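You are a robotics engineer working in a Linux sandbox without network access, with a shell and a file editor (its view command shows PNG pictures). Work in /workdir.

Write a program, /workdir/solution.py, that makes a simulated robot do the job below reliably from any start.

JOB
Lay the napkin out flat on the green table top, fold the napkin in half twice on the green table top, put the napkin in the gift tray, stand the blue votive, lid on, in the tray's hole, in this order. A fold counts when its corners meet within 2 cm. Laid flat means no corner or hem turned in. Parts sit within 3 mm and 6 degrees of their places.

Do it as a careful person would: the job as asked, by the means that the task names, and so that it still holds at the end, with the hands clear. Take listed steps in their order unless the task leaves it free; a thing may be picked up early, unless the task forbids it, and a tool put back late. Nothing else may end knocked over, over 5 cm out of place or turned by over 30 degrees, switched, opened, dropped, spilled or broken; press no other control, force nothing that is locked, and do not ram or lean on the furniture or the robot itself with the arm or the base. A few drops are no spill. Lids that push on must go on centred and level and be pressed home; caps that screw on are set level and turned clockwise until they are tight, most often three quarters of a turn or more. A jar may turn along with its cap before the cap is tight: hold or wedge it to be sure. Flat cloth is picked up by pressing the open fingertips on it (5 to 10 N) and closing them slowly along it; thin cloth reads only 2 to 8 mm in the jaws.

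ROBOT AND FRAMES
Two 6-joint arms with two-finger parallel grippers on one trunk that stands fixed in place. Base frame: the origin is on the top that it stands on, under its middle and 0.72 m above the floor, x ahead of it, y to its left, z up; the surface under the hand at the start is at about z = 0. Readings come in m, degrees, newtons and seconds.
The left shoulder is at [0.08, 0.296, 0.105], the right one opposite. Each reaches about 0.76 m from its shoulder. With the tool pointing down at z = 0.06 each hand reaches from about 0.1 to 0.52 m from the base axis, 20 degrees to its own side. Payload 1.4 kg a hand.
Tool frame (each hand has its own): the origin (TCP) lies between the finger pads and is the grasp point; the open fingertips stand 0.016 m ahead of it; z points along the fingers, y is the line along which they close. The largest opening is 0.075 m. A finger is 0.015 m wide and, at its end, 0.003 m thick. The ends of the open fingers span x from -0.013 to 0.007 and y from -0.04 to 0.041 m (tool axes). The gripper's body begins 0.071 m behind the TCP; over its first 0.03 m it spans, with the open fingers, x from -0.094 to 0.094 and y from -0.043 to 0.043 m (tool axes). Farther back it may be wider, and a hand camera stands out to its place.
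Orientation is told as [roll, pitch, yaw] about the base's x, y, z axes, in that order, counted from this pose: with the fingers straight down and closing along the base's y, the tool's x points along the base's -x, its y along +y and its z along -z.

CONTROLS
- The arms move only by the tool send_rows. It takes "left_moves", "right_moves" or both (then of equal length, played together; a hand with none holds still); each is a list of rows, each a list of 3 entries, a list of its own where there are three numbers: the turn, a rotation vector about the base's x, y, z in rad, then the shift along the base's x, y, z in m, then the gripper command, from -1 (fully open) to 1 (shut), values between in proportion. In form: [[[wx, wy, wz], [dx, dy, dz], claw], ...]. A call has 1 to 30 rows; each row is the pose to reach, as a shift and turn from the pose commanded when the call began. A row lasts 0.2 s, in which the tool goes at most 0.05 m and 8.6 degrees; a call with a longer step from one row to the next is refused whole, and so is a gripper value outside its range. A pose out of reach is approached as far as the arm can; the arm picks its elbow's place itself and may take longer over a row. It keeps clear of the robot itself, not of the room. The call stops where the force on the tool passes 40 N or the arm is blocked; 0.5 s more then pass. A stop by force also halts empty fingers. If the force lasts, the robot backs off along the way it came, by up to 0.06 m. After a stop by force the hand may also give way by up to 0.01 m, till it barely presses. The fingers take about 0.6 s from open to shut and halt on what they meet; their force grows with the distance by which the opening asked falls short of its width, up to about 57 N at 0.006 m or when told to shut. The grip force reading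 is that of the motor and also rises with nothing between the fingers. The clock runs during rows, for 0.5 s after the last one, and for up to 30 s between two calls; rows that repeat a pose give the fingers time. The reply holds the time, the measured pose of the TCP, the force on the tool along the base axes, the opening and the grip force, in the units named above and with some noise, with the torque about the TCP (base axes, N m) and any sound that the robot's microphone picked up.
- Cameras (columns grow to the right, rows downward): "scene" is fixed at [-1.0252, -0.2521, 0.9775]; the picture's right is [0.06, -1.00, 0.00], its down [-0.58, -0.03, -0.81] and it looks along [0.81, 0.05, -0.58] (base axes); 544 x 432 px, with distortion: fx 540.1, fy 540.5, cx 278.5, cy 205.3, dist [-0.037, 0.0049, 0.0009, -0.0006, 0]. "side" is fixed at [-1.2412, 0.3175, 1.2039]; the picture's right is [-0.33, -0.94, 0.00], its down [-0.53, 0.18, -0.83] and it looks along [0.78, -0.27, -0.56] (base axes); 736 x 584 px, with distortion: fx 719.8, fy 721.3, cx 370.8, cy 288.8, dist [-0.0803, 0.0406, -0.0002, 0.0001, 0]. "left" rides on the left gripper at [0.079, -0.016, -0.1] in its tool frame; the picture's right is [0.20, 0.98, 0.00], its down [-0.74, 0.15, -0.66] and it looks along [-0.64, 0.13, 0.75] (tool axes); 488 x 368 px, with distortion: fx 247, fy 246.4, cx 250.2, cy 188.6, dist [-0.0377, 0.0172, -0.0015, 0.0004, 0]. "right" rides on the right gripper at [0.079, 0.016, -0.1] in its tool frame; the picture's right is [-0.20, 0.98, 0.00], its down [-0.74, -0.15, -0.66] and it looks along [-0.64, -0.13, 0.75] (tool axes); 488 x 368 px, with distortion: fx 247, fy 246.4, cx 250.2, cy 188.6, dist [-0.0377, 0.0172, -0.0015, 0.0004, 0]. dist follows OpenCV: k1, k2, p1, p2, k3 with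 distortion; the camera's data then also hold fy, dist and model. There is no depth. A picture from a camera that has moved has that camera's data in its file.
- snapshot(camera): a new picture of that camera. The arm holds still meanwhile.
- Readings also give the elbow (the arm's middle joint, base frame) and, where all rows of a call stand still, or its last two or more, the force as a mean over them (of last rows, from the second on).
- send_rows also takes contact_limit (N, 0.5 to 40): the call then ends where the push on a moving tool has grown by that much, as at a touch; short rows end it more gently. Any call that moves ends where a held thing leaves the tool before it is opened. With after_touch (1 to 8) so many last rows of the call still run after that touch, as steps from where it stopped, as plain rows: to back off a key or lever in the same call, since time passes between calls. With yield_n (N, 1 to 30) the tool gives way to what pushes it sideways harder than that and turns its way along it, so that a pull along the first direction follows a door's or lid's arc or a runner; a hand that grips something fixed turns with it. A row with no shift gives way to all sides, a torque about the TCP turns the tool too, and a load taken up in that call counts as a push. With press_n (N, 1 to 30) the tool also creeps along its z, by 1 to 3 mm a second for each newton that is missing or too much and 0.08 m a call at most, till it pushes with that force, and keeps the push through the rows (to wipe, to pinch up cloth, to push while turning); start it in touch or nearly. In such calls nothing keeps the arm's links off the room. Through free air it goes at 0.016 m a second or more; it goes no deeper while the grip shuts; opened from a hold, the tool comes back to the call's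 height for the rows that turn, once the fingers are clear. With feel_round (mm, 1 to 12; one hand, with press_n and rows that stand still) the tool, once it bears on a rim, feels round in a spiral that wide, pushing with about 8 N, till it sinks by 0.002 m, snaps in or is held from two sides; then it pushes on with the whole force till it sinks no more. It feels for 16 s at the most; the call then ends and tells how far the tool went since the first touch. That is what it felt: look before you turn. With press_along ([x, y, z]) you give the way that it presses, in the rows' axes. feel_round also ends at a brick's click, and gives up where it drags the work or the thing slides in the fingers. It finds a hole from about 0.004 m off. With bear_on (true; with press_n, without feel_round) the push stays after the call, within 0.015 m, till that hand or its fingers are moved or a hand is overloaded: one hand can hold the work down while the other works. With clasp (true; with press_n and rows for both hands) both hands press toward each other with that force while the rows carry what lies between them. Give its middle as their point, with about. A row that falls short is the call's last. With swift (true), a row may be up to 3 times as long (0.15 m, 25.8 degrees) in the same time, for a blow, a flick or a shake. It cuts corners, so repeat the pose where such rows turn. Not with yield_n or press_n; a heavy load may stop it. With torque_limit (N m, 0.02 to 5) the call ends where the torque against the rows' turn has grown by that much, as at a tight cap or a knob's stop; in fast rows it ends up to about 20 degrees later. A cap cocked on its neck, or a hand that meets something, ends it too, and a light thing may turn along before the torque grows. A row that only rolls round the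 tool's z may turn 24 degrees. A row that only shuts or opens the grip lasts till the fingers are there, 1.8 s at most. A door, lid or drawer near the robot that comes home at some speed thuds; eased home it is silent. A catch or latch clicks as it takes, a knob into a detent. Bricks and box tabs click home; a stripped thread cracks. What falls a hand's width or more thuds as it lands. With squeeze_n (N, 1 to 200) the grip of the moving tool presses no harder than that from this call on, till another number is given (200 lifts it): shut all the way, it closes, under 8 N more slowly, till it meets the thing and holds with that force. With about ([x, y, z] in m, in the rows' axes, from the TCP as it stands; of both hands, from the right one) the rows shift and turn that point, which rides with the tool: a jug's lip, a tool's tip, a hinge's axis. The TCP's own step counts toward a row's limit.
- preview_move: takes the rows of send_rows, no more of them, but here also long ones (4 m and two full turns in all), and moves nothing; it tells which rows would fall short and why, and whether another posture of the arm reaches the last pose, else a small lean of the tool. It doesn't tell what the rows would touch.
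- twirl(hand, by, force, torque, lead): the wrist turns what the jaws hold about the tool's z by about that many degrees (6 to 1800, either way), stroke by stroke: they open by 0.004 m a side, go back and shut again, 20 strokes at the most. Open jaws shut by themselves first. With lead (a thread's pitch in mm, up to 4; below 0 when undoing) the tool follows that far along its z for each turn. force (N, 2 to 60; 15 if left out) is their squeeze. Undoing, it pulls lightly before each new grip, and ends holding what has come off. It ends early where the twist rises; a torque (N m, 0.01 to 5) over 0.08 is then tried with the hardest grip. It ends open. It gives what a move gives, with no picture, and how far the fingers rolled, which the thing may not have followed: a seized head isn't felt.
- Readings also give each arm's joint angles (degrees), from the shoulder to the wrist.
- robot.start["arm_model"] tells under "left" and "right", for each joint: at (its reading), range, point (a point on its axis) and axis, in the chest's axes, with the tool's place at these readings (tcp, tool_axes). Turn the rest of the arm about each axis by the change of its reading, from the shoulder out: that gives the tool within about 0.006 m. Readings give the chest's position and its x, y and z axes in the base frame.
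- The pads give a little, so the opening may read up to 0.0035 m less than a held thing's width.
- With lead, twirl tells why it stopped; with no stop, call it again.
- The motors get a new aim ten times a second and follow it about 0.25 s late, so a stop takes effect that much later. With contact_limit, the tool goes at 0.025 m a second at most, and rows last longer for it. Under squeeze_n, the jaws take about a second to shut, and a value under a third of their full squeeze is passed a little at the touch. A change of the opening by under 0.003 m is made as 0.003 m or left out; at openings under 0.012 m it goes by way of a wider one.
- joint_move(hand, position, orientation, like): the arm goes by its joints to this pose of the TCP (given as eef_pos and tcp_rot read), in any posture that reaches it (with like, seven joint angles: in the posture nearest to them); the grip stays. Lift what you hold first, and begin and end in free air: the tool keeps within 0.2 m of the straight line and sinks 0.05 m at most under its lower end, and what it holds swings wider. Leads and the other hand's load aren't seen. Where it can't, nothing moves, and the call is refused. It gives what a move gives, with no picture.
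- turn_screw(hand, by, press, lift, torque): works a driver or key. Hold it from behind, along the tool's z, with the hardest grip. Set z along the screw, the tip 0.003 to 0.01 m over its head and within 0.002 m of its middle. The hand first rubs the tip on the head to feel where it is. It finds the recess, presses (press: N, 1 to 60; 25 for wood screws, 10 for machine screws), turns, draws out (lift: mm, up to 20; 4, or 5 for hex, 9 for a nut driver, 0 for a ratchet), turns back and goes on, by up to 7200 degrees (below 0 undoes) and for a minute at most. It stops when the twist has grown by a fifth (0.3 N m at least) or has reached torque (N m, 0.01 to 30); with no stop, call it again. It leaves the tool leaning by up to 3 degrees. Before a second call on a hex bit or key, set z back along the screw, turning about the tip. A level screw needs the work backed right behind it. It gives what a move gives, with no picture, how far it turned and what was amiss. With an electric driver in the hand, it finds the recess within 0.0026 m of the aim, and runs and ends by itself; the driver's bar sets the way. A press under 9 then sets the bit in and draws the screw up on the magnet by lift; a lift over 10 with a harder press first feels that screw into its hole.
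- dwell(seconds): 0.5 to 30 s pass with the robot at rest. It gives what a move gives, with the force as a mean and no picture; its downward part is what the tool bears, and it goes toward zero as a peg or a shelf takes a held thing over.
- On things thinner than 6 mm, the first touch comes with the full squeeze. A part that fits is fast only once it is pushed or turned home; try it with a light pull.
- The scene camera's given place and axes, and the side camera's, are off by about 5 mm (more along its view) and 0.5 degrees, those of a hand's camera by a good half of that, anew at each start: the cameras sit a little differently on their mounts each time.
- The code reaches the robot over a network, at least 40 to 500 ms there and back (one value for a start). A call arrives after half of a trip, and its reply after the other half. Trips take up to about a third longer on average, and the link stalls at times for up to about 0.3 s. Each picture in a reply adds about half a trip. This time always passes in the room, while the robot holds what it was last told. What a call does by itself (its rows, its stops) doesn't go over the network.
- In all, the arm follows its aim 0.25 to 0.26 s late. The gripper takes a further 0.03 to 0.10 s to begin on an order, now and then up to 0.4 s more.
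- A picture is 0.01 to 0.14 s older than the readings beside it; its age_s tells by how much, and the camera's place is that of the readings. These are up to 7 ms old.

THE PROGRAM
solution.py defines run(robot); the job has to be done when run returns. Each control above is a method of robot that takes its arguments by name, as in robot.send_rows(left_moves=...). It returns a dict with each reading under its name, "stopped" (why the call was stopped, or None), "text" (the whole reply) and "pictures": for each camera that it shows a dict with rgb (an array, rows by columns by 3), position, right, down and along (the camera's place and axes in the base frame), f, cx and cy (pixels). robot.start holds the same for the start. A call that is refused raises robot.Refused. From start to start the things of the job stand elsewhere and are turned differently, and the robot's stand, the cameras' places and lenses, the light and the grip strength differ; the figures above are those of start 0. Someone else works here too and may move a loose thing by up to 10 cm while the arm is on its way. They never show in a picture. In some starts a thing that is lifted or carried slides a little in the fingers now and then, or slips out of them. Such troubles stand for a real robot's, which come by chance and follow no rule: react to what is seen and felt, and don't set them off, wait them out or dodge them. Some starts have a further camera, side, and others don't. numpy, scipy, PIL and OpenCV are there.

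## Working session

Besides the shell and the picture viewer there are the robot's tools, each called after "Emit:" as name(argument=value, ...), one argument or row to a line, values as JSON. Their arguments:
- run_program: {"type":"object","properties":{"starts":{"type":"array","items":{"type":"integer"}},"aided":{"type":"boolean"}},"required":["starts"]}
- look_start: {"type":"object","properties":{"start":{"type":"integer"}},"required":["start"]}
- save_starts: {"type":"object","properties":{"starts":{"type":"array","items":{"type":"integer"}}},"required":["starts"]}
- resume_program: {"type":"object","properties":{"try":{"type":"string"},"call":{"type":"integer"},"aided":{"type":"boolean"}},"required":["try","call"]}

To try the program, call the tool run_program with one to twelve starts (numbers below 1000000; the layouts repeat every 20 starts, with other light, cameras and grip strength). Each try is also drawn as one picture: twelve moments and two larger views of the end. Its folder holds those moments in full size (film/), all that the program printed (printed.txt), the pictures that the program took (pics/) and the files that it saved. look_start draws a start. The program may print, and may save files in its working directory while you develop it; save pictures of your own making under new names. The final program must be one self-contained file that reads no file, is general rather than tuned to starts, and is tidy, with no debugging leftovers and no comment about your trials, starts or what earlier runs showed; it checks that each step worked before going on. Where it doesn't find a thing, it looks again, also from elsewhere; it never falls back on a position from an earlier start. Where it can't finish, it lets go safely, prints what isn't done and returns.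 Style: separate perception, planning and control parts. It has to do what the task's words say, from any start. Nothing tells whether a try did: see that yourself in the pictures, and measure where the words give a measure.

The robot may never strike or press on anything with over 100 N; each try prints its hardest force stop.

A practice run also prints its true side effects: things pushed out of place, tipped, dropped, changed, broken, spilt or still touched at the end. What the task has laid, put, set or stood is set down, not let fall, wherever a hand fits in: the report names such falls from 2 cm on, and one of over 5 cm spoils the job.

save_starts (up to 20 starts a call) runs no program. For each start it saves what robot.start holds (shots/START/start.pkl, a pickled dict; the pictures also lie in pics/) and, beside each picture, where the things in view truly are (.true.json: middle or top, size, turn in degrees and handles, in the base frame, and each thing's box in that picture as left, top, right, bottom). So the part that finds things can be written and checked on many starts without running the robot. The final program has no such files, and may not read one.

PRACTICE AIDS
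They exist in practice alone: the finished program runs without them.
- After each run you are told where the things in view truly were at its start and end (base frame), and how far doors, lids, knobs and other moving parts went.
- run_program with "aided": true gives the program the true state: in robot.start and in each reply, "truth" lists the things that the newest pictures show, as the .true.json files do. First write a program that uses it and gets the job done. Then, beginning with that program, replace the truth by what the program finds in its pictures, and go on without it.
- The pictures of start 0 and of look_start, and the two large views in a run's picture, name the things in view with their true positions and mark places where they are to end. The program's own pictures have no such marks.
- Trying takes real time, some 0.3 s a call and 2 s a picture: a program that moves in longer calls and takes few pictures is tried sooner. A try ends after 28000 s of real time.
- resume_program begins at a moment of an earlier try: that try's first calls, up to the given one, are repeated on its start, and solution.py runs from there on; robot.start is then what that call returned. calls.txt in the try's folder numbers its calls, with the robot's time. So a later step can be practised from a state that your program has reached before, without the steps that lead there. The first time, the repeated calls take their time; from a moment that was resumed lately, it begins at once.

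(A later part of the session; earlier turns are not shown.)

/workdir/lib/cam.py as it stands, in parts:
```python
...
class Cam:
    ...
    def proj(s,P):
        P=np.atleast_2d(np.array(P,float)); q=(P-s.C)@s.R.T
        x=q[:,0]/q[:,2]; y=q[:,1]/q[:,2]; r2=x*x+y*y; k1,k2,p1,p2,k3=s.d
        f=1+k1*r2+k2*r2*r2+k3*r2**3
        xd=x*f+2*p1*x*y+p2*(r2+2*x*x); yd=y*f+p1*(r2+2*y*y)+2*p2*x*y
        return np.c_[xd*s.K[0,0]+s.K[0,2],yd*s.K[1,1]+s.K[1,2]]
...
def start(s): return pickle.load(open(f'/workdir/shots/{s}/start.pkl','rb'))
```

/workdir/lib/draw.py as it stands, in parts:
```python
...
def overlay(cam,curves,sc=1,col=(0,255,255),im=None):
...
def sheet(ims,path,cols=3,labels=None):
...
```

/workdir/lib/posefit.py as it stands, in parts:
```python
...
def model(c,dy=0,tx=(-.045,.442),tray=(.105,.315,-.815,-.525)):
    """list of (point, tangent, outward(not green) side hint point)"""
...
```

View /workdir/view/a.png

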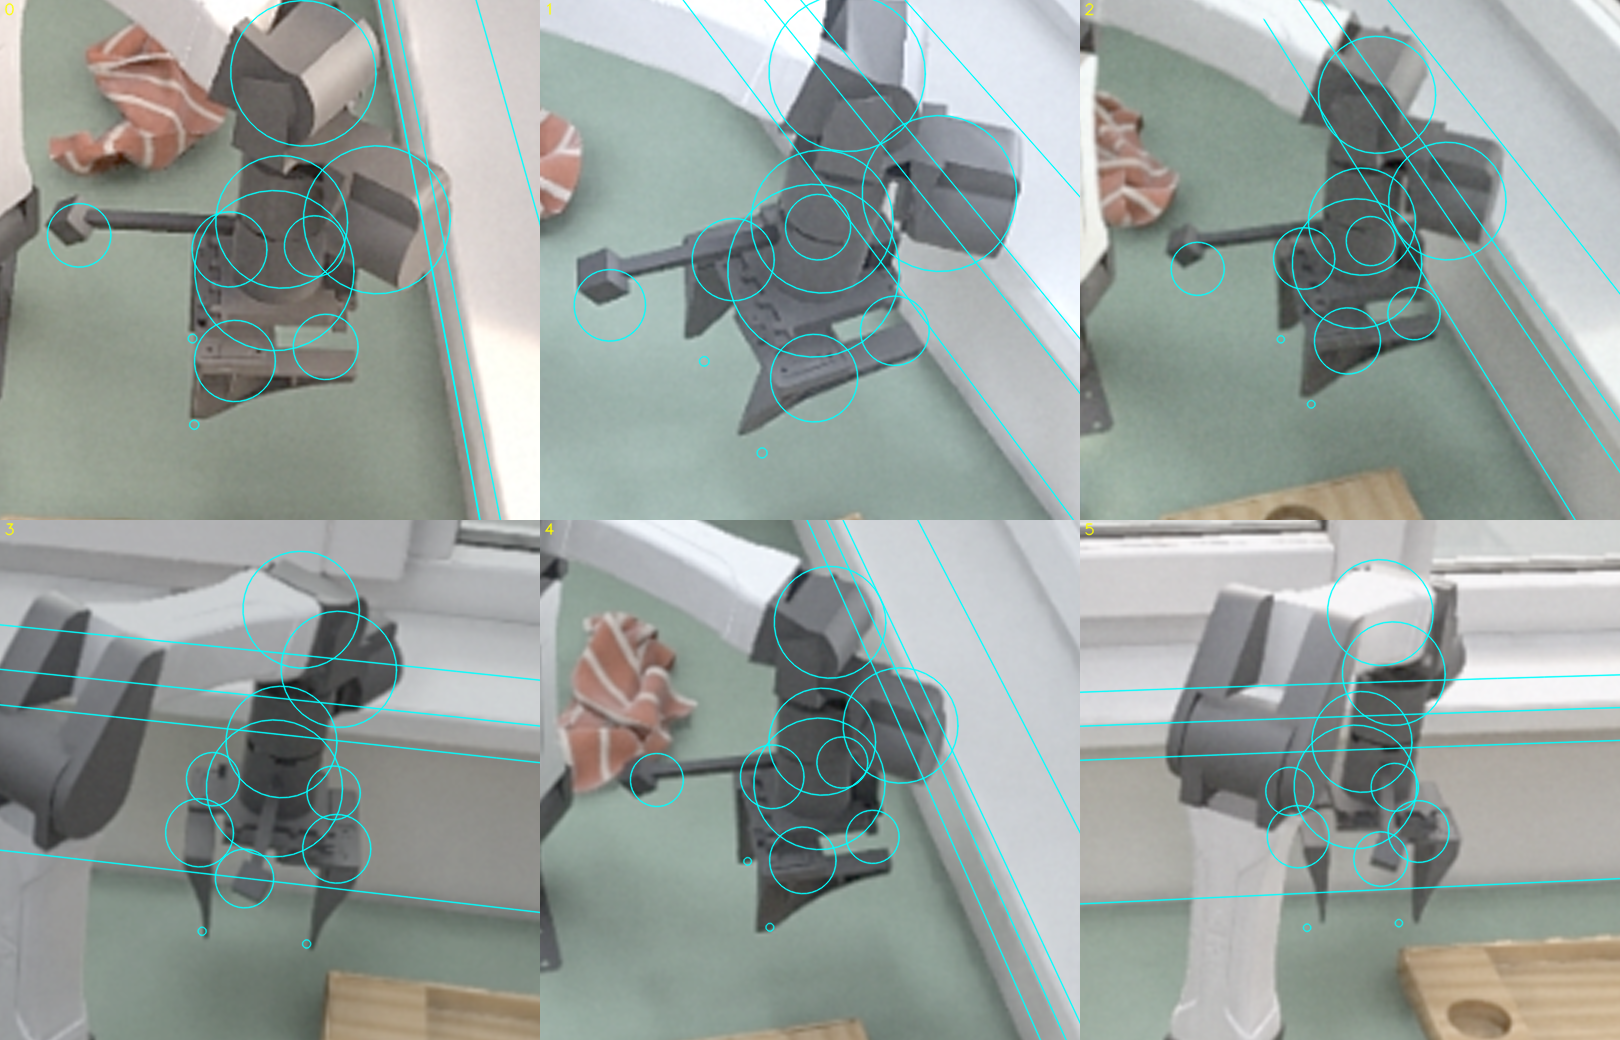

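```bash
cd /workdir; mkdir -p src; cat > src/a_head.py <<'EOF'
import numpy as np
import cv2
from scipy import ndimage
from scipy.optimize import least_squares
from scipy.spatial.transform import Rotation

HANDS = ("left", "right")
JOINTS = [0, 1, 3, 4, 5, 6]        # the readings list one more joint, which is fixed
TOOL_DOWN = np.diag([-1.0, 1.0, -1.0])
UP = np.array([0.0, 0.0, 1.0])
TIP = np.array([-0.003, 0.0, 0.016])   # middle of the fingertips, tool frame
FULL_OPENING = 0.075


class Unfinished(Exception):
    """A step of the job could not be done."""


def turn(vector):
    return Rotation.from_rotvec(vector).as_matrix()


def turn_vector(matrix):
    return Rotation.from_matrix(matrix).as_rotvec()


def unit(v):
    v = np.asarray(v, float)
    return v / (np.linalg.norm(v) + 1e-12)


def heading(angle):
    return np.array([np.cos(angle), np.sin(angle)])


def bearing(v):
    return float(np.arctan2(v[1], v[0]))


def wrap(angle, period=2 * np.pi):
    return (angle + period / 2) % period - period / 2


def at_height(xy, z):
    return np.array([xy[0], xy[1], z], float)


def tool_axes(yaw, lean=(0.0, 0.0)):
    """Fingers down, turned by yaw, then leant so that they point toward `lean` (its length in rad)."""
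    return turn([lean[1], -lean[0], 0.0]) @ turn(UP * yaw) @ TOOL_DOWN


def claw_for(opening):
    return float(np.clip(1.0 - 2.0 * opening / FULL_OPENING, -1.0, 1.0))
EOF
cat > src/b_kin.py <<'EOF'
class Chain:
    """Kinematics of one arm, and the balls that stand for its links."""

    # centre (tool frame) and radius; the first four are the fingers
    HAND_BALLS = np.array([
        [-0.020, 0.050, -0.055, 0.025], [-0.020, -0.050, -0.055, 0.025],
        [-0.075, 0.045, -0.068, 0.020], [-0.075, -0.045, -0.068, 0.020],
        [-0.044, 0.000, -0.095, 0.048], [0.083, 0.0, -0.106, 0.028], [0.035, 0.0, -0.112, 0.018]])

    def __init__(self, model, chest):
        self.rest = np.radians(np.array(model["at"])[JOINTS])
        limits = np.radians(np.array(model["range"])[JOINTS])
        self.low, self.high = limits[:, 0], limits[:, 1]
        self.points = np.array(model["point"])[JOINTS] + chest
        axes = np.array(model["axis"])[JOINTS]
        self.axes = axes / np.linalg.norm(axes, axis=1, keepdims=True)
        self.skew = np.array([np.cross(np.eye(3), a) for a in self.axes])
        self.skew2 = self.skew @ self.skew
        self.tcp = np.array(model["tcp"]) + chest
        u, _, vt = np.linalg.svd(np.array(model["tool_axes"]).T)
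        self.tool = u @ vt
        self.foot = self.points[0][:2]
        shoulder, elbow, wrist, motor, roll = self.points[1:]
        outward = unit(np.cross(self.axes[3], self.axes[5]))
        outward *= np.sign(outward @ (motor - wrist))
        balls = [(shoulder + (elbow - shoulder) * s, 0.04, 1) for s in (0.2, 0.45, 0.7)]
        balls += [(elbow, 0.055, 1)] + [(elbow + (wrist - elbow) * s, 0.045, 2) for s in (0.35, 0.7)]
        balls += [(wrist, 0.042, 2), (motor + 0.02 * outward, 0.046, 3), (roll, 0.04, 4)]
        balls += [(self.tcp + self.tool @ b[:3], b[3], 5) for b in self.HAND_BALLS]
        self.ball_centre = np.array([b[0] for b in balls])
        self.ball_radius = np.array([b[1] for b in balls])
        self.ball_link = np.array([b[2] for b in balls])

    def frames(self, q):
        """The turn and shift of each link from where it is at the model's readings."""
        change = (q - self.rest)[:, None, None]
        spins = np.eye(3) + np.sin(change) * self.skew + (1 - np.cos(change)) * self.skew2
        turns, shifts = np.empty((6, 3, 3)), np.empty((6, 3))
        R, t = np.eye(3), np.zeros(3)
        for i in range(6):
            t = t + R @ (self.points[i] - spins[i] @ self.points[i])
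            R = R @ spins[i]
            turns[i], shifts[i] = R, t
        return turns, shifts

    def pose(self, q):
        turns, shifts = self.frames(q)
        return turns[5] @ self.tcp + shifts[5], turns[5] @ self.tool

    def state(self, q):
        """TCP, tool axes, a point and the direction of each joint's axis, and the balls' centres."""
        turns, shifts = self.frames(q)
        points = np.einsum("nij,nj->ni", turns, self.points) + shifts
        axes = np.einsum("nij,nj->ni", turns, self.axes)
        balls = np.einsum("nij,nj->ni", turns[self.ball_link], self.ball_centre) + shifts[self.ball_link]
        return turns[5] @ self.tcp + shifts[5], turns[5] @ self.tool, points, axes, balls


class Room:
    """What the links must keep off: table, wall, window sill, camera mast and the arms' feet."""

    SILL_DEPTH, SILL_LOW, SILL_HIGH = 0.06, 0.185, 0.235
    MAST = (np.array([0.0, 0.0, 0.03]), np.array([-0.17, 0.0, 0.56]))
    MAST_FOOT_RADIUS = 0.05

    def __init__(self, wall_x, feet):
        self.wall_x = wall_x
        self.posts = [(*self.MAST, 0.03), (np.zeros(3), UP * 0.04, self.MAST_FOOT_RADIUS)]
        self.posts += [(at_height(f, 0.0), at_height(f, 0.10), 0.05) for f in feet]

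    def gaps(self, centres):
        """Distance from each centre to each obstacle, and the direction that leads away from it."""
        n = len(centres)
        distances = [centres[:, 2], self.wall_x - centres[:, 0]]
        away = [np.tile(UP, (n, 1)), np.tile([-1.0, 0.0, 0.0], (n, 1))]
        nearest = centres.copy()
        nearest[:, 0] = np.maximum(centres[:, 0] + 1e-6, self.wall_x - self.SILL_DEPTH)
        nearest[:, 2] = np.clip(centres[:, 2], self.SILL_LOW, self.SILL_HIGH)
        offsets = [(centres - nearest, 0.0)]
        for a, b, radius in self.posts:
            along = np.clip((centres - a) @ (b - a) / ((b - a) @ (b - a)), 0, 1)
            offsets.append((centres - a - along[:, None] * (b - a), radius))
        for offset, radius in offsets:
            length = np.linalg.norm(offset, axis=1)
            distances.append(length - radius)
            away.append(offset / length[:, None])
        return np.array(distances).T, np.array(away).transpose(1, 0, 2)


class Arm:
    """One arm in true joint angles: the motors' readings plus the calibrated offsets."""

    LIMIT_MARGIN = np.radians(1.5)
    CLEARANCE = 0.012
    SELF_CLEARANCE = 0.022

    def __init__(self, name, model, chest):
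        self.name = name
        self.chain = Chain(model, chest)
        self.offset = np.zeros(6)
        self.room = None

    def read_pose(self, q):
        return self.chain.pose(q - self.offset)

    def tip(self, q):
        position, axes = self.chain.pose(q)
        return position + axes @ TIP, axes

    def facing(self, xy):
        """The yaw at which the hand faces away from its own foot."""
        return bearing(np.asarray(xy[:2]) - self.chain.foot)

    def guess(self, point):
        q = np.radians([0.0, 15.0, 95.0, 70.0, 90.0, 0.0])
        q[0] = self.facing(point) * self.chain.axes[0][2]
        return q

    def _intrusions(self, points, axes, balls):
        """How deep the moving balls reach into the clearance of obstacles, with the Jacobian."""
        chain = self.chain
        moving = np.nonzero(chain.ball_link >= 2)[0]
        distance, away = self.room.gaps(balls[moving])
        margin = np.r_[0.003, [self.CLEARANCE] * 2, [self.SELF_CLEARANCE] * (distance.shape[1] - 3)]
        depth = chain.ball_radius[moving, None] + margin - distance
        hits = [(moving[i], depth[i, j], away[i, j], 0) for i, j in zip(*np.nonzero(depth > 0))]
        hand, upper = np.nonzero(chain.ball_link == 5)[0], np.nonzero(chain.ball_link == 1)[0]
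        apart = balls[hand, None] - balls[upper]
        length = np.linalg.norm(apart, axis=2)
        depth = chain.ball_radius[hand, None] + chain.ball_radius[upper] + self.SELF_CLEARANCE - length
        hits += [(hand[i], depth[i, j], apart[i, j] / length[i, j], 2) for i, j in zip(*np.nonzero(depth > 0))]
        rows = np.zeros((len(hits), 6))
        for row, (ball, _, direction, first) in zip(rows, hits):
            span = slice(first, chain.ball_link[ball] + 1)
            row[span] = np.cross(axes[span], balls[ball] - points[span]) @ direction
        return np.array([h[1] for h in hits]), rows

    def solve(self, point, wanted, q=None, stiff=(1.0, 1.0, 1.0)):
        """Joint angles that put the fingertips at `point`, with the tool as near to `wanted` as
        limits and obstacles allow; `stiff` weighs turns about the wanted tool axes.
        Returns them with the miss in metres."""
        chain = self.chain
        low = chain.low + self.LIMIT_MARGIN + self.offset
        high = chain.high - self.LIMIT_MARGIN + self.offset
        low[2] = np.radians(32.0)      # keeps the elbow bent
        q = np.clip(self.guess(point) if q is None else q, low, high)
        weight = 0.006 * np.array(stiff)[:, None] * wanted.T
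        for _ in range(40):
            position, axes, points, spins, balls = chain.state(q)
            tip = position + axes @ TIP
            depth, away = self._intrusions(points, spins, balls)
            error = np.r_[point - tip, weight @ turn_vector(wanted @ axes.T), 0.5 * depth]
            jacobian = np.vstack([np.cross(spins, tip - points).T, weight @ spins.T, 0.5 * away])
            free = np.ones(6, bool)
            for _ in range(4):
                J = jacobian * free
                step = np.linalg.solve(J.T @ J + 2e-6 * np.eye(6), J.T @ error)
                blocked = ((q <= low) & (step < 0)) | ((q >= high) & (step > 0))
                if not blocked.any():
                    break
                free &= ~blocked
            size = np.abs(step).max()
            q = np.clip(q + step * min(1.0, 0.25 / (size + 1e-12)), low, high)
            if size < 3e-4:
                break
        return q, float(np.linalg.norm(error[:3]) + depth.max(initial=0.0))
EOF
cat > src/c_motion.py <<'EOF'
class Move:
    """A goal for one hand: fingertip place, tool axes and opening; what is left out stays."""

    def __init__(self, point=None, axes=None, opening=None, stiff=(1.0, 1.0, 1.0)):
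        self.point = None if point is None else np.asarray(point, float)
        self.axes, self.opening, self.stiff = axes, opening, stiff


class Motion:
    """Turns goals into rows, sends them and keeps track of what is commanded."""

    ROW_SHIFT, ROW_TURN, CALL_ROWS = 0.046, np.radians(8.0), 30

    def __init__(self, robot, model):
        self.robot = robot
        self.reply = robot.start
        chest = np.array(robot.start["chest position"])
        self.arms = {h: Arm(h, model[h], chest) for h in HANDS}
        self.commanded, self.opening = {}, {}
        for hand in HANDS:
            self.resync(hand)
            self.opening[hand] = FULL_OPENING

    def reading(self, hand, name):
        return np.array(self.reply[f"{hand}_{name}"], float)

    def read_joints(self, hand):
        """The joint readings, refined by the TCP's reading, which has the finer steps."""
        chain = self.arms[hand].chain
        q = np.radians(self.reading(hand, "joint angles")[JOINTS])
        position, _, points, spins, _ = chain.state(q)
        J = np.cross(spins, position - points).T
        return q + J.T @ np.linalg.solve(J @ J.T + 0.005 * np.eye(3), self.reading(hand, "eef_pos") - position)

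    def joints(self, hand):
        return self.read_joints(hand) + self.arms[hand].offset

    def tip(self, hand):
        return self.arms[hand].tip(self.joints(hand))

    def aim(self, hand):
        arm = self.arms[hand]
        return arm.tip(self.commanded[hand] + arm.offset)

    def resync(self, hand):
        self.commanded[hand] = self.read_joints(hand)

    def plan(self, goals, speed=0.18, least_rows=1):
        """Rows (true joint angles, opening) for each hand along straight legs through its goals."""
        goals = {h: g if isinstance(g, list) else [g] for h, g in goals.items()}
        paths = {h: [(self.commanded[h] + self.arms[h].offset, self.opening[h])] for h in goals}
        wanted = {h: self.aim(h) for h in goals}
        worst = 0.0
        for leg in range(max(len(g) for g in goals.values())):
            legs, count = {}, least_rows
            for hand, moves in goals.items():
                move = moves[leg] if leg < len(moves) else Move()
                point, axes = wanted[hand]
                end = (point if move.point is None else move.point, axes if move.axes is None else move.axes)
                swing = self._swing(self.arms[hand], point, axes, *end)
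                opening = paths[hand][-1][1]
                legs[hand] = (point, end[0], swing, opening, opening if move.opening is None else move.opening, move.stiff)
                count = max(count, np.linalg.norm(end[0] - point) / (0.2 * speed), swing[1] / self.ROW_TURN)
                wanted[hand] = end
            count = int(np.ceil(count - 1e-6))
            for share in np.arange(1, count + 1) / count:
                row = {}
                for hand, (a, b, swing, open_a, open_b, stiff) in legs.items():
                    q, miss = self.arms[hand].solve(a + (b - a) * share, swing[0](share), paths[hand][-1][0], stiff)
                    row[hand] = (q, open_a + (open_b - open_a) * share)
                    worst = max(worst, miss)
                self._append(paths, row)
        return {h: p[1:] for h, p in paths.items()}, worst

    @staticmethod
    def _swing(arm, start, start_axes, end, end_axes):
        """The tool's axes along a leg, turning the way that the wrist's roll allows, and the angle."""
        def split(point, axes):
            tilt = np.cross(-UP, axes[:, 2])
            tilt = unit(tilt) * np.arccos(np.clip(-axes[2, 2], -1, 1))
            upright = turn(-tilt) @ axes
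            facing = arm.facing(point)
            return tilt, facing + wrap(bearing(-upright[:, 0]) - facing)
        (tilt_a, yaw_a), (tilt_b, yaw_b) = split(start, start_axes), split(end, end_axes)

        def axes_at(share):
            return turn(tilt_a + (tilt_b - tilt_a) * share) @ tool_axes(yaw_a + (yaw_b - yaw_a) * share)
        return axes_at, float(np.hypot(np.linalg.norm(tilt_b - tilt_a), yaw_b - yaw_a)) * 1.05

    def _append(self, paths, row):
        """Adds a row, in as many parts as the limits on one step ask for."""
        parts = 1.0
        for hand, (q, _) in row.items():
            (p0, r0), (p1, r1) = (self.arms[hand].read_pose(x) for x in (paths[hand][-1][0], q))
            parts = max(parts, np.linalg.norm(p1 - p0) / self.ROW_SHIFT,
                        np.linalg.norm(turn_vector(r1 @ r0.T)) / self.ROW_TURN)
        parts = int(np.ceil(parts * (1.15 if parts > 1 else 1.0)))
        for hand, (q, opening) in row.items():
            q0, opening0 = paths[hand][-1]
            paths[hand] += [(q0 + (q - q0) * k / parts, opening0 + (opening - opening0) * k / parts)
                            for k in range(1, parts + 1)]

    def play(self, paths, **options):
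        """Sends the rows; returns why they were stopped, or None."""
        for first in range(0, len(next(iter(paths.values()))), self.CALL_ROWS):
            rows, part = {}, {h: p[first:first + self.CALL_ROWS] for h, p in paths.items()}
            for hand, path in part.items():
                arm = self.arms[hand]
                p0, r0 = arm.chain.pose(self.commanded[hand])
                poses = [(*arm.read_pose(q), opening) for q, opening in path]
                rows[f"{hand}_moves"] = [[turn_vector(r @ r0.T).tolist(), (p - p0).tolist(), claw_for(opening)]
                                         for p, r, opening in poses]
            self.reply = self.robot.send_rows(**rows, **options)
            for hand, path in part.items():
                self.commanded[hand] = path[-1][0] - self.arms[hand].offset
                self.opening[hand] = path[-1][1]
                if self.reply["stopped"] or "press_n" in options or self._astray(hand):
                    self.resync(hand)
            if self.reply["stopped"]:
                return self.reply["stopped"]
        return None

    def _astray(self, hand):
        (point, axes), (aim, aim_axes) = self.tip(hand), self.aim(hand)
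        return np.linalg.norm(point - aim) > 0.008 or np.linalg.norm(turn_vector(axes @ aim_axes.T)) > 0.05

    def go(self, goals, speed=0.18, least_rows=1, rest=0, **options):
        paths, _ = self.plan(goals, speed, least_rows)
        return self.play({h: p + [p[-1]] * rest for h, p in paths.items()}, **options)
EOF
cat > lib/dev.py <<'EOF'
import pickle, numpy as np
for f in ('a_head','b_kin','c_motion'): exec(open(f'/workdir/src/{f}.py').read())
np.set_printoptions(precision=3,suppress=True,linewidth=170)
MODEL=pickle.load(open('/workdir/shots/0/start.pkl','rb'))['arm_model']
class Dev(Motion):
    def __init__(s,robot):
        super().__init__(robot,MODEL);s.shots=[]
        for h,a in s.arms.items():
            a.room=Room(.452,[b.chain.foot for b in s.arms.values()])
            o=s.reply[h+'_opening'];s.opening[h]=0 if o<.012 else o
    def snap(s,c,tag=''):
        r=s.robot.snapshot(camera=c);p=r['pictures'][c]
        s.shots.append(dict(cam=c,tag=tag,pic=p,truth=r.get('truth'),state={k:v for k,v in s.reply.items() if k not in('pictures','text','arm_model','truth')}))
        pickle.dump(s.shots,open('shots.pkl','wb'));s.truth=r.get('truth');return p
    def nap(s):
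        for t in s.reply.get('truth') or []:
            if t['name']=='napkin':return t
    def cs(s): return np.array(s.nap()['own_corners'])
    def say(s,h,tag=''):
        L=s.reply;print(tag,h,L['clock'],'aim',s.aim(h)[0],'tip',s.tip(h)[0],'F',L[h+'_force'],'open',L[h+'_opening'],L[h+'_gripper_force'],L['stopped'] or '')
    def sayn(s,tag=''):
        n=s.nap();print(tag,n['own_corners'],n['lies_open'])
    def extra(s): print('   |',' | '.join(l for l in s.reply['text'].split('\n') if not l.startswith(('left_','right_','chest','clock')) and 'joints allow' not in l)[:500])
    def pinch(s,h,xy,yaw,lean=(0,0),opening=.04,force=6,top=.07):
        ax=tool_axes(yaw,lean)
        s.go({h:[Move(at_height(xy,max(top,s.aim(h)[0][2])),ax,opening),Move(at_height(xy,.012))]});s.say(h,'above')
        s.go({h:Move(at_height(xy,-.015))},speed=.025,contact_limit=4);s.say(h,'touch');s.extra()
        s.go({h:[Move(),Move(opening=opening/2),Move(opening=0)]},least_rows=4,rest=2,press_n=force);s.say(h,'shut');s.extra()
EOF
cat > solution.py <<'EOF'
import sys,time; sys.path.insert(0,'/workdir/lib')
from dev import *
def run(robot):
    t=time.time()
    m=Dev(robot);c=m.cs();h='left'
    mid=np.array(m.nap()['centre']);d=unit((mid-c[0])[:2])
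    m.pinch(h,c[0][:2]+d*.012,np.radians(-70));m.snap(h);m.sayn();print(time.time()-t)
    m.go({h:Move(m.tip(h)[0]+[0,0,.05])});m.say(h,'up');m.snap(h);m.sayn()
    m.go({h:Move([.22,0,.25])});m.say(h,'up');m.snap('scene');m.sayn();print(time.time()-t)
    m.go({h:Move([.22,0,.47])},rest=5);m.say(h,'up');m.snap('scene');m.snap('side');m.snap(h);m.sayn();print(time.time()-t)
    m.go({h:[Move([.22,-.1,.42]),Move([.22,.05,.15]),Move([.22,.2,.02],tool_axes(np.radians(-50)))]},speed=.1);m.say(h,'laid');m.sayn();print(time.time()-t)
    m.go({h:Move(opening=.05)},rest=3);m.go({h:Move([.22,.2,.17],opening=.075)});m.snap(h);m.go({h:Move([.2,.05,.17],tool_axes(np.radians(-90)))});m.snap(h);m.snap('scene');m.sayn()
EOF
```

```text
(no output)
```

Emit:
run_program(
  starts=[0,3,8],
  aided=true,
)

```text
start 0: the program ran to its end; ended at 39 s after 20 calls; force stops 0; side effects: none; picture: runs/005_start0/film.png
truly, at the start (base frame, m): napkin middle [0.152, -0.068, 0.019], its own corners [[0.138, 0.032, 0.001], [0.22, -0.03, 0.001], [0.109, -0.098, 0.022], [0.199, -0.034, 0.025]], 21% lying open; gift tray top [0.21, -0.707, 0.005], turned 90.0 degrees; votive candle middle [0.038, -0.537, 0.027], turned 33.0 degrees; votive lid middle [0.008, -0.628, 0.015], turned 96.0 degrees; gift tray middle [0.21, -0.67, 0.014], turned -90.0 degrees; door lever middle [0.472, 0.561, 0.301], turned to -0.0 degrees (shut 0.0, open 40.0)
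truly, at the end (base frame, m): napkin middle [0.224, 0.026, 0.012], its own corners [[0.2, 0.174, 0.001], [0.243, -0.02, 0.001], [0.244, -0.119, 0.004], [0.276, -0.029, 0.021]], 29% lying open; green table top top [0.198, -0.32, 0.0], turned 90.0 degrees; gift tray top [0.21, -0.707, 0.005], turned 90.0 degrees; votive candle middle [0.038, -0.537, 0.027], turned 33.0 degrees; votive lid middle [0.008, -0.628, 0.015], turned 96.0 degrees; gift tray middle [0.21, -0.67, 0.014], turned -90.0 degrees
truly, parts that move: door lever turns from 0 (shut) to 40 (open) degrees: -0 at the start, -0 to -0 on the way, -0 at the end
above left 3.4 aim [0.14  0.02  0.012] tip [0.139 0.018 0.013] F [0.7, 0.0, 2.3] open 0.04 0.2 
touch left 5.1 aim [0.139 0.02  0.004] tip [0.139 0.02  0.004] F [-0.2, 0.0, 1.3] open 0.04 0.0 stopped in row 4 (left hand): the force on the tool changed by as much as was asked; the commanded pose now lies on the row's line, as far along as the tool got
   | stopped in row 4 (left hand): the force on the tool changed by as much as was asked; the commanded pose now lies on the row's line, as far along as the tool got
shut left 9.5 aim [0.141 0.022 0.003] tip [0.141 0.022 0.003] F [-0.4, 1.7, 7.0] open 0.0013 56.4 
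   | 
 [[0.128, 0.029, 0.0], [0.22, -0.036, 0.001], [0.11, -0.098, 0.021], [0.225, -0.047, 0.001]] 0.24
43.05639171600342
up left 11.4 aim [0.141 0.022 0.053] tip [0.141 0.019 0.049] F [-0.5, 0.3, -2.2] open 0.0013 57.2 
 [[0.125, 0.052, 0.013], [0.22, -0.036, 0.001], [0.11, -0.098, 0.021], [0.225, -0.047, 0.001]] 0.24
up left 14.2 aim [0.22 0.   0.25] tip [ 0.217 -0.002  0.248] F [-1.6, 3.9, -3.8] open 0.0011 57.0 
 [[0.199, 0.05, 0.232], [0.219, 0.001, 0.001], [0.119, -0.072, 0.032], [0.261, 0.064, 0.027]] 0.2
66.17641544342041
up left 19.8 aim [0.22  0.    0.469] tip [ 0.217 -0.003  0.465] F [1.4, 1.0, -0.6] open 0.0008 57.0 
 [[0.238, 0.044, 0.456], [0.238, 0.032, 0.161], [0.234, -0.023, 0.06], [0.282, -0.034, 0.23]] 0.07
97.18146204948425
laid left 30.5 aim [0.22 0.2  0.02] tip [0.217 0.198 0.016] F [-2.2, 0.9, -0.7] open 0.0008 56.7 
 [[0.195, 0.172, 0.001], [0.243, -0.02, 0.001], [0.244, -0.119, 0.005], [0.277, -0.027, 0.021]] 0.29
139.19011044502258
 [[0.2, 0.174, 0.001], [0.243, -0.02, 0.001], [0.244, -0.119, 0.004], [0.276, -0.029, 0.021]] 0.29

start 3: the program ran to its end; ended at 33 s after 20 calls; force stops 0; side effects: none; picture: runs/005_start3/film.png
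truly, at the start (base frame, m): napkin middle [0.196, -0.052, 0.017], its own corners [[0.194, 0.058, 0.001], [0.266, -0.012, 0.001], [0.155, -0.088, 0.021], [0.281, -0.066, 0.001]], 24% lying open; green table top top [0.198, -0.32, 0.0], turned 90.0 degrees; gift tray top [0.21, -0.707, 0.005], turned 90.0 degrees; votive candle middle [0.023, -0.599, 0.027], turned -101.0 degrees; votive lid middle [0.05, -0.79, 0.015], turned -76.0 degrees; gift tray middle [0.21, -0.67, 0.014], turned -90.0 degrees; door lever middle [0.472, 0.561, 0.301], turned to -0.0 degrees (shut 0.0, open 40.0)
truly, at the end (base frame, m): napkin middle [0.221, 0.076, 0.015], its own corners [[0.206, 0.211, 0.008], [0.266, -0.002, 0.001], [0.201, -0.057, 0.001], [0.297, 0.03, 0.001]], 23% lying open; green table top top [0.198, -0.32, 0.0], turned 90.0 degrees; gift tray top [0.21, -0.707, 0.005], turned 90.0 degrees; votive candle middle [0.023, -0.599, 0.027], turned -101.0 degrees; votive lid middle [0.05, -0.79, 0.015], turned -76.0 degrees; gift tray middle [0.21, -0.67, 0.014], turned -90.0 degrees
truly, parts that move: door lever turns from 0 (shut) to 40 (open) degrees: -0 at the start, -0 to -0 on the way, -0 at the end
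above left 3.5 aim [0.194 0.046 0.012] tip [0.194 0.045 0.014] F [-1.6, -0.6, 1.0] open 0.04 0.1 
touch left 5.0 aim [0.193 0.047 0.004] tip [0.193 0.047 0.004] F [-0.5, 1.2, 1.1] open 0.04 0.0 stopped in row 4 (left hand): the force on the tool changed by as much as was asked; the commanded pose now lies on the row's line, as far along as the tool got
   | stopped in row 4 (left hand): the force on the tool changed by as much as was asked; the commanded pose now lies on the row's line, as far along as the tool got
shut left 8.7 aim [0.197 0.049 0.003] tip [0.197 0.049 0.003] F [-0.8, 1.2, 4.9] open 0.0022 58.4 
   | 
 [[0.197, 0.071, 0.007], [0.27, -0.009, 0.001], [0.155, -0.088, 0.021], [0.283, -0.068, 0.001]] 0.24
33.63725233078003
up left 10.1 aim [0.197 0.049 0.053] tip [0.196 0.047 0.05 ] F [-0.6, 0.0, -2.0] open 0.0022 59.4 
 [[0.196, 0.069, 0.053], [0.264, -0.006, 0.001], [0.154, -0.087, 0.021], [0.284, -0.068, 0.001]] 0.24
up left 12.3 aim [0.22 0.   0.25] tip [ 0.217 -0.002  0.247] F [-0.7, 2.6, -4.2] open 0.0022 58.8 
 [[0.215, 0.02, 0.241], [0.274, -0.03, 0.08], [0.165, -0.05, 0.033], [0.226, 0.023, 0.165]] 0.1
54.2146897315979
up left 17.3 aim [0.22  0.    0.469] tip [ 0.217 -0.003  0.465] F [1.0, -0.8, 0.6] open 0.002 58.9 
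 [[0.221, 0.01, 0.456], [0.222, -0.05, 0.272], [0.197, -0.025, 0.131], [0.249, -0.029, 0.339]] 0.09
84.0057282447815
laid left 26.6 aim [0.22 0.2  0.02] tip [0.218 0.198 0.017] F [-2.0, 1.4, -0.8] open 0.002 58.8 
 [[0.211, 0.213, 0.021], [0.265, -0.001, 0.001], [0.201, -0.057, 0.001], [0.296, 0.031, 0.001]] 0.22
130.1049029827118
 [[0.206, 0.211, 0.008], [0.266, -0.002, 0.001], [0.201, -0.057, 0.001], [0.297, 0.03, 0.001]] 0.23

start 8: the program ran to its end; ended at 30 s after 20 calls; force stops 0; side effects: none; picture: runs/005_start8/film.png
truly, at the start (base frame, m): napkin middle [0.181, -0.02, 0.016], its own corners [[0.17, 0.084, 0.001], [0.24, 0.013, 0.001], [0.066, -0.116, 0.001], [0.273, -0.006, 0.001]], 29% lying open; green table top top [0.198, -0.32, 0.0], turned 90.0 degrees; gift tray top [0.21, -0.707, 0.005], turned 90.0 degrees; votive candle middle [0.003, -0.554, 0.027], turned 156.0 degrees; votive lid middle [0.019, -0.657, 0.015], turned -164.0 degrees; gift tray middle [0.21, -0.67, 0.014], turned -90.0 degrees; door lever middle [0.472, 0.561, 0.301], turned to -0.0 degrees (shut 0.0, open 40.0)
truly, at the end (base frame, m): napkin middle [0.23, 0.106, 0.018], its own corners [[0.212, 0.218, 0.001], [0.225, 0.066, 0.0], [0.209, -0.018, 0.003], [0.313, 0.125, 0.001]], 22% lying open; green table top top [0.198, -0.32, 0.0], turned 90.0 degrees; gift tray top [0.21, -0.707, 0.005], turned 90.0 degrees; votive candle middle [0.003, -0.554, 0.027], turned 156.0 degrees; votive lid middle [0.019, -0.657, 0.015], turned -164.0 degrees; gift tray middle [0.21, -0.67, 0.014], turned -90.0 degrees
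truly, parts that move: door lever turns from 0 (shut) to 40 (open) degrees: -0 at the start, -0 to -0 on the way, -0 at the end
above left 3.4 aim [0.171 0.072 0.012] tip [0.169 0.073 0.013] F [1.0, -1.3, 1.2] open 0.04 0.0 
touch left 4.7 aim [0.17  0.073 0.005] tip [0.17  0.073 0.005] F [-0.9, 2.4, 1.5] open 0.04 0.1 stopped in row 4 (left hand): the force on the tool changed by as much as was asked; the commanded pose now lies on the row's line, as far along as the tool got
   | stopped in row 4 (left hand): the force on the tool changed by as much as was asked; the commanded pose now lies on the row's line, as far along as the tool got
shut left 8.3 aim [0.17  0.074 0.004] tip [0.17  0.074 0.004] F [1.0, -1.4, 6.1] open 0.0021 51.3 
   | 
 [[0.161, 0.079, 0.0], [0.241, 0.014, 0.001], [0.065, -0.117, 0.001], [0.267, 0.001, 0.001]] 0.26
38.405319929122925
up left 9.3 aim [0.17  0.074 0.054] tip [0.172 0.071 0.05 ] F [0.3, 1.6, -1.5] open 0.0021 51.2 
 [[0.175, 0.103, 0.005], [0.238, 0.026, 0.001], [0.067, -0.122, 0.003], [0.246, 0.021, 0.018]] 0.24
up left 11.1 aim [0.22 0.   0.25] tip [ 0.221 -0.002  0.25 ] F [-1.3, 4.1, -2.8] open 0.0021 51.3 
 [[0.226, 0.015, 0.199], [0.277, -0.012, 0.184], [0.191, -0.105, 0.047], [0.273, 0.003, 0.253]] 0.14
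57.51817464828491
up left 16.0 aim [0.22  0.    0.469] tip [ 0.22  -0.003  0.466] F [0.1, -1.3, 1.6] open 0.0021 51.6 
 [[0.256, 0.013, 0.444], [0.23, -0.05, 0.359], [0.207, -0.015, 0.21], [0.228, -0.056, 0.418]] 0.09
93.90694689750671
laid left 24.4 aim [0.22 0.2  0.02] tip [0.221 0.198 0.018] F [-0.5, 0.0, -0.6] open 0.0021 51.1 
 [[0.197, 0.203, 0.001], [0.225, 0.067, 0.0], [0.209, -0.018, 0.003], [0.312, 0.128, 0.001]] 0.2
145.0895538330078
 [[0.212, 0.218, 0.001], [0.225, 0.066, 0.0], [0.209, -0.018, 0.003], [0.313, 0.125, 0.001]] 0.22
```

```bash
cd /workdir; ls -l --time-style=full-iso runs/005_start*/printed.txt runs/005_start*/solution.py | cut -c30-; cat > lib/show.py <<'EOF'
import sys; sys.path.insert(0,'/workdir/lib')
from draw import *; import pickle
# usage: show.py cols run[:i,j,..] ...
ims=[];lab=[]
for a in sys.argv[2:]:
    r,_,sel=a.partition(':');S=pickle.load(open(f'/workdir/runs/{r}/shots.pkl','rb'))
    for i in ([int(x) for x in sel.split(',')] if sel else range(len(S))):
        s=S[i];c=Cam(s['pic']);T=[t for t in s['truth'] or [] if t['name']=='napkin']
        sc=1 if s['cam'] in('left','right') else 2
        im=overlay(c,[],sc)
        for t in T:
            for k,p in enumerate(t['own_corners']):
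                if (np.array(p)-c.C)@c.R[2]>.02:cv2.putText(im,str(k),tuple((c.proj(p)[0]*sc+[-3,3]).astype(int)),0,.35,(0,255,255),1)
        if sc==2:
            u=(c.proj([.2,0,.17])[0]*2).astype(int);x=max(0,u[0]-244);y=max(0,u[1]-184);im=im[y:y+368,x:x+488]
        ims.append(im);lab.append(f"{r[4:]}:{i} {s['tag']}")
sheet(ims,'/workdir/view/a.png',int(sys.argv[1]),lab)
EOF
python3 lib/show.py 4 005_start0:0,1,3,4,5,6,7 005_start3:0,4,7 005_start8:0,4
```

```text
 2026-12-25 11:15:56.876416018 +0000 runs/005_start0/printed.txt
 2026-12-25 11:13:23.407650972 +0000 runs/005_start0/solution.py
 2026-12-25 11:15:47.364658245 +0000 runs/005_start3/printed.txt
 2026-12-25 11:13:22.527294231 +0000 runs/005_start3/solution.py
 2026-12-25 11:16:05.080122263 +0000 runs/005_start8/printed.txt
 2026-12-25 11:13:24.684630425 +0000 runs/005_start8/solution.py
```

View /workdir/view/a.png

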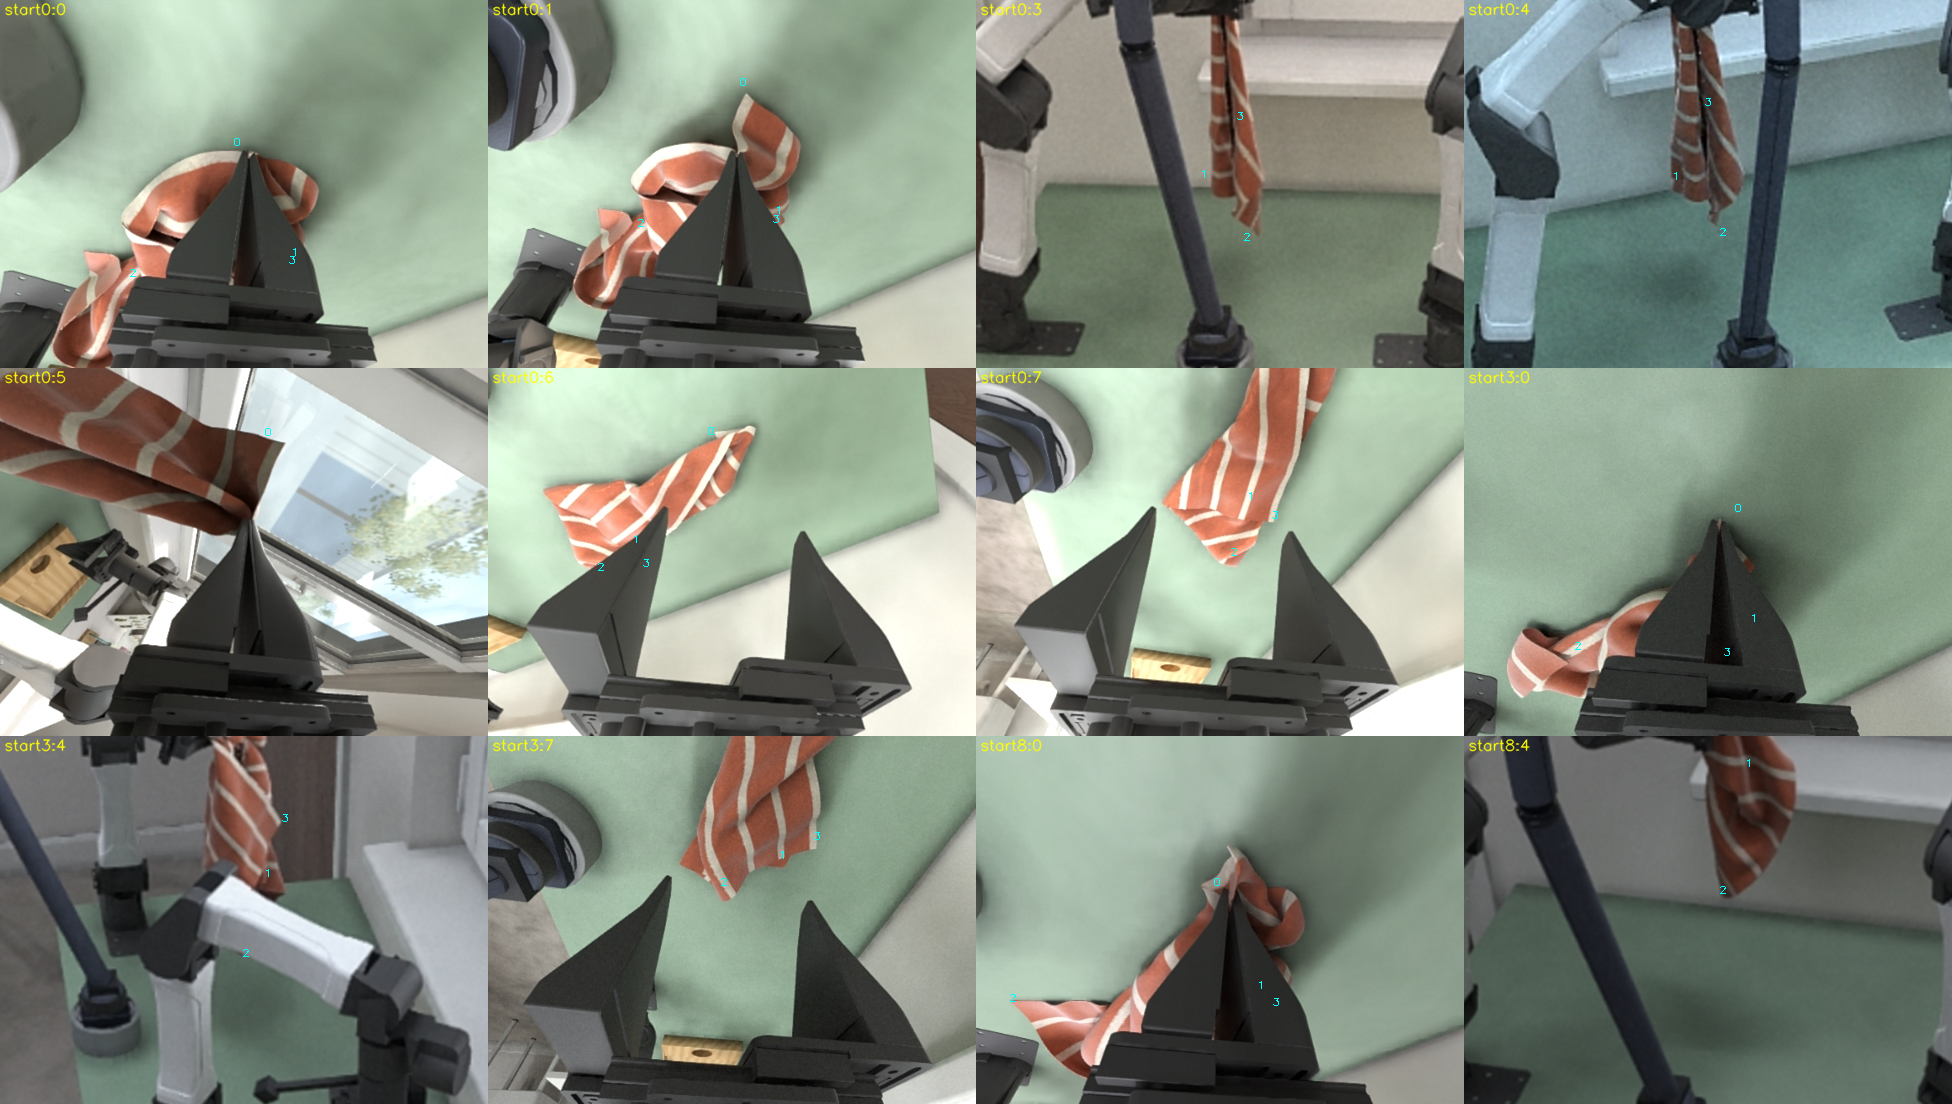

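```bash
cd /workdir
cat > /tmp/v.py <<'EOF'
import sys; sys.path.insert(0,'/workdir/lib')
from draw import *; from cam import start; import glob
ims=[]
for h in('left','right'):
    A=np.array([start(int(p.split('/')[-1]))['pictures'][h]['rgb'] for p in glob.glob('shots/*')]).astype(float)
    l=A.mean(3);l/=np.median(l,axis=(1,2),keepdims=True)
    m=(l<.62).mean(0);ims.append(cv2.resize((m*255).astype(np.uint8),None,fx=2,fy=2))
    print([ (start(s)['pictures'][h]['f'],start(s)['pictures'][h]['cx'],start(s)['pictures'][h]['cy'],start(s)['pictures'][h]['rgb'].shape[0]) for s in range(5)])
sheet(ims,'view/a.png',2)
EOF
python3 /tmp/v.py
```

```text
[(247.0, 250.2, 188.6, 368), (247.0, 250.2, 188.6, 368), (247.0, 250.2, 188.6, 368), (247.0, 250.2, 188.6, 368), (247.0, 250.2, 188.6, 368)]
[(247.0, 250.2, 188.6, 368), (247.0, 250.2, 188.6, 368), (247.0, 250.2, 188.6, 368), (247.0, 250.2, 188.6, 368), (247.0, 250.2, 188.6, 368)]
```

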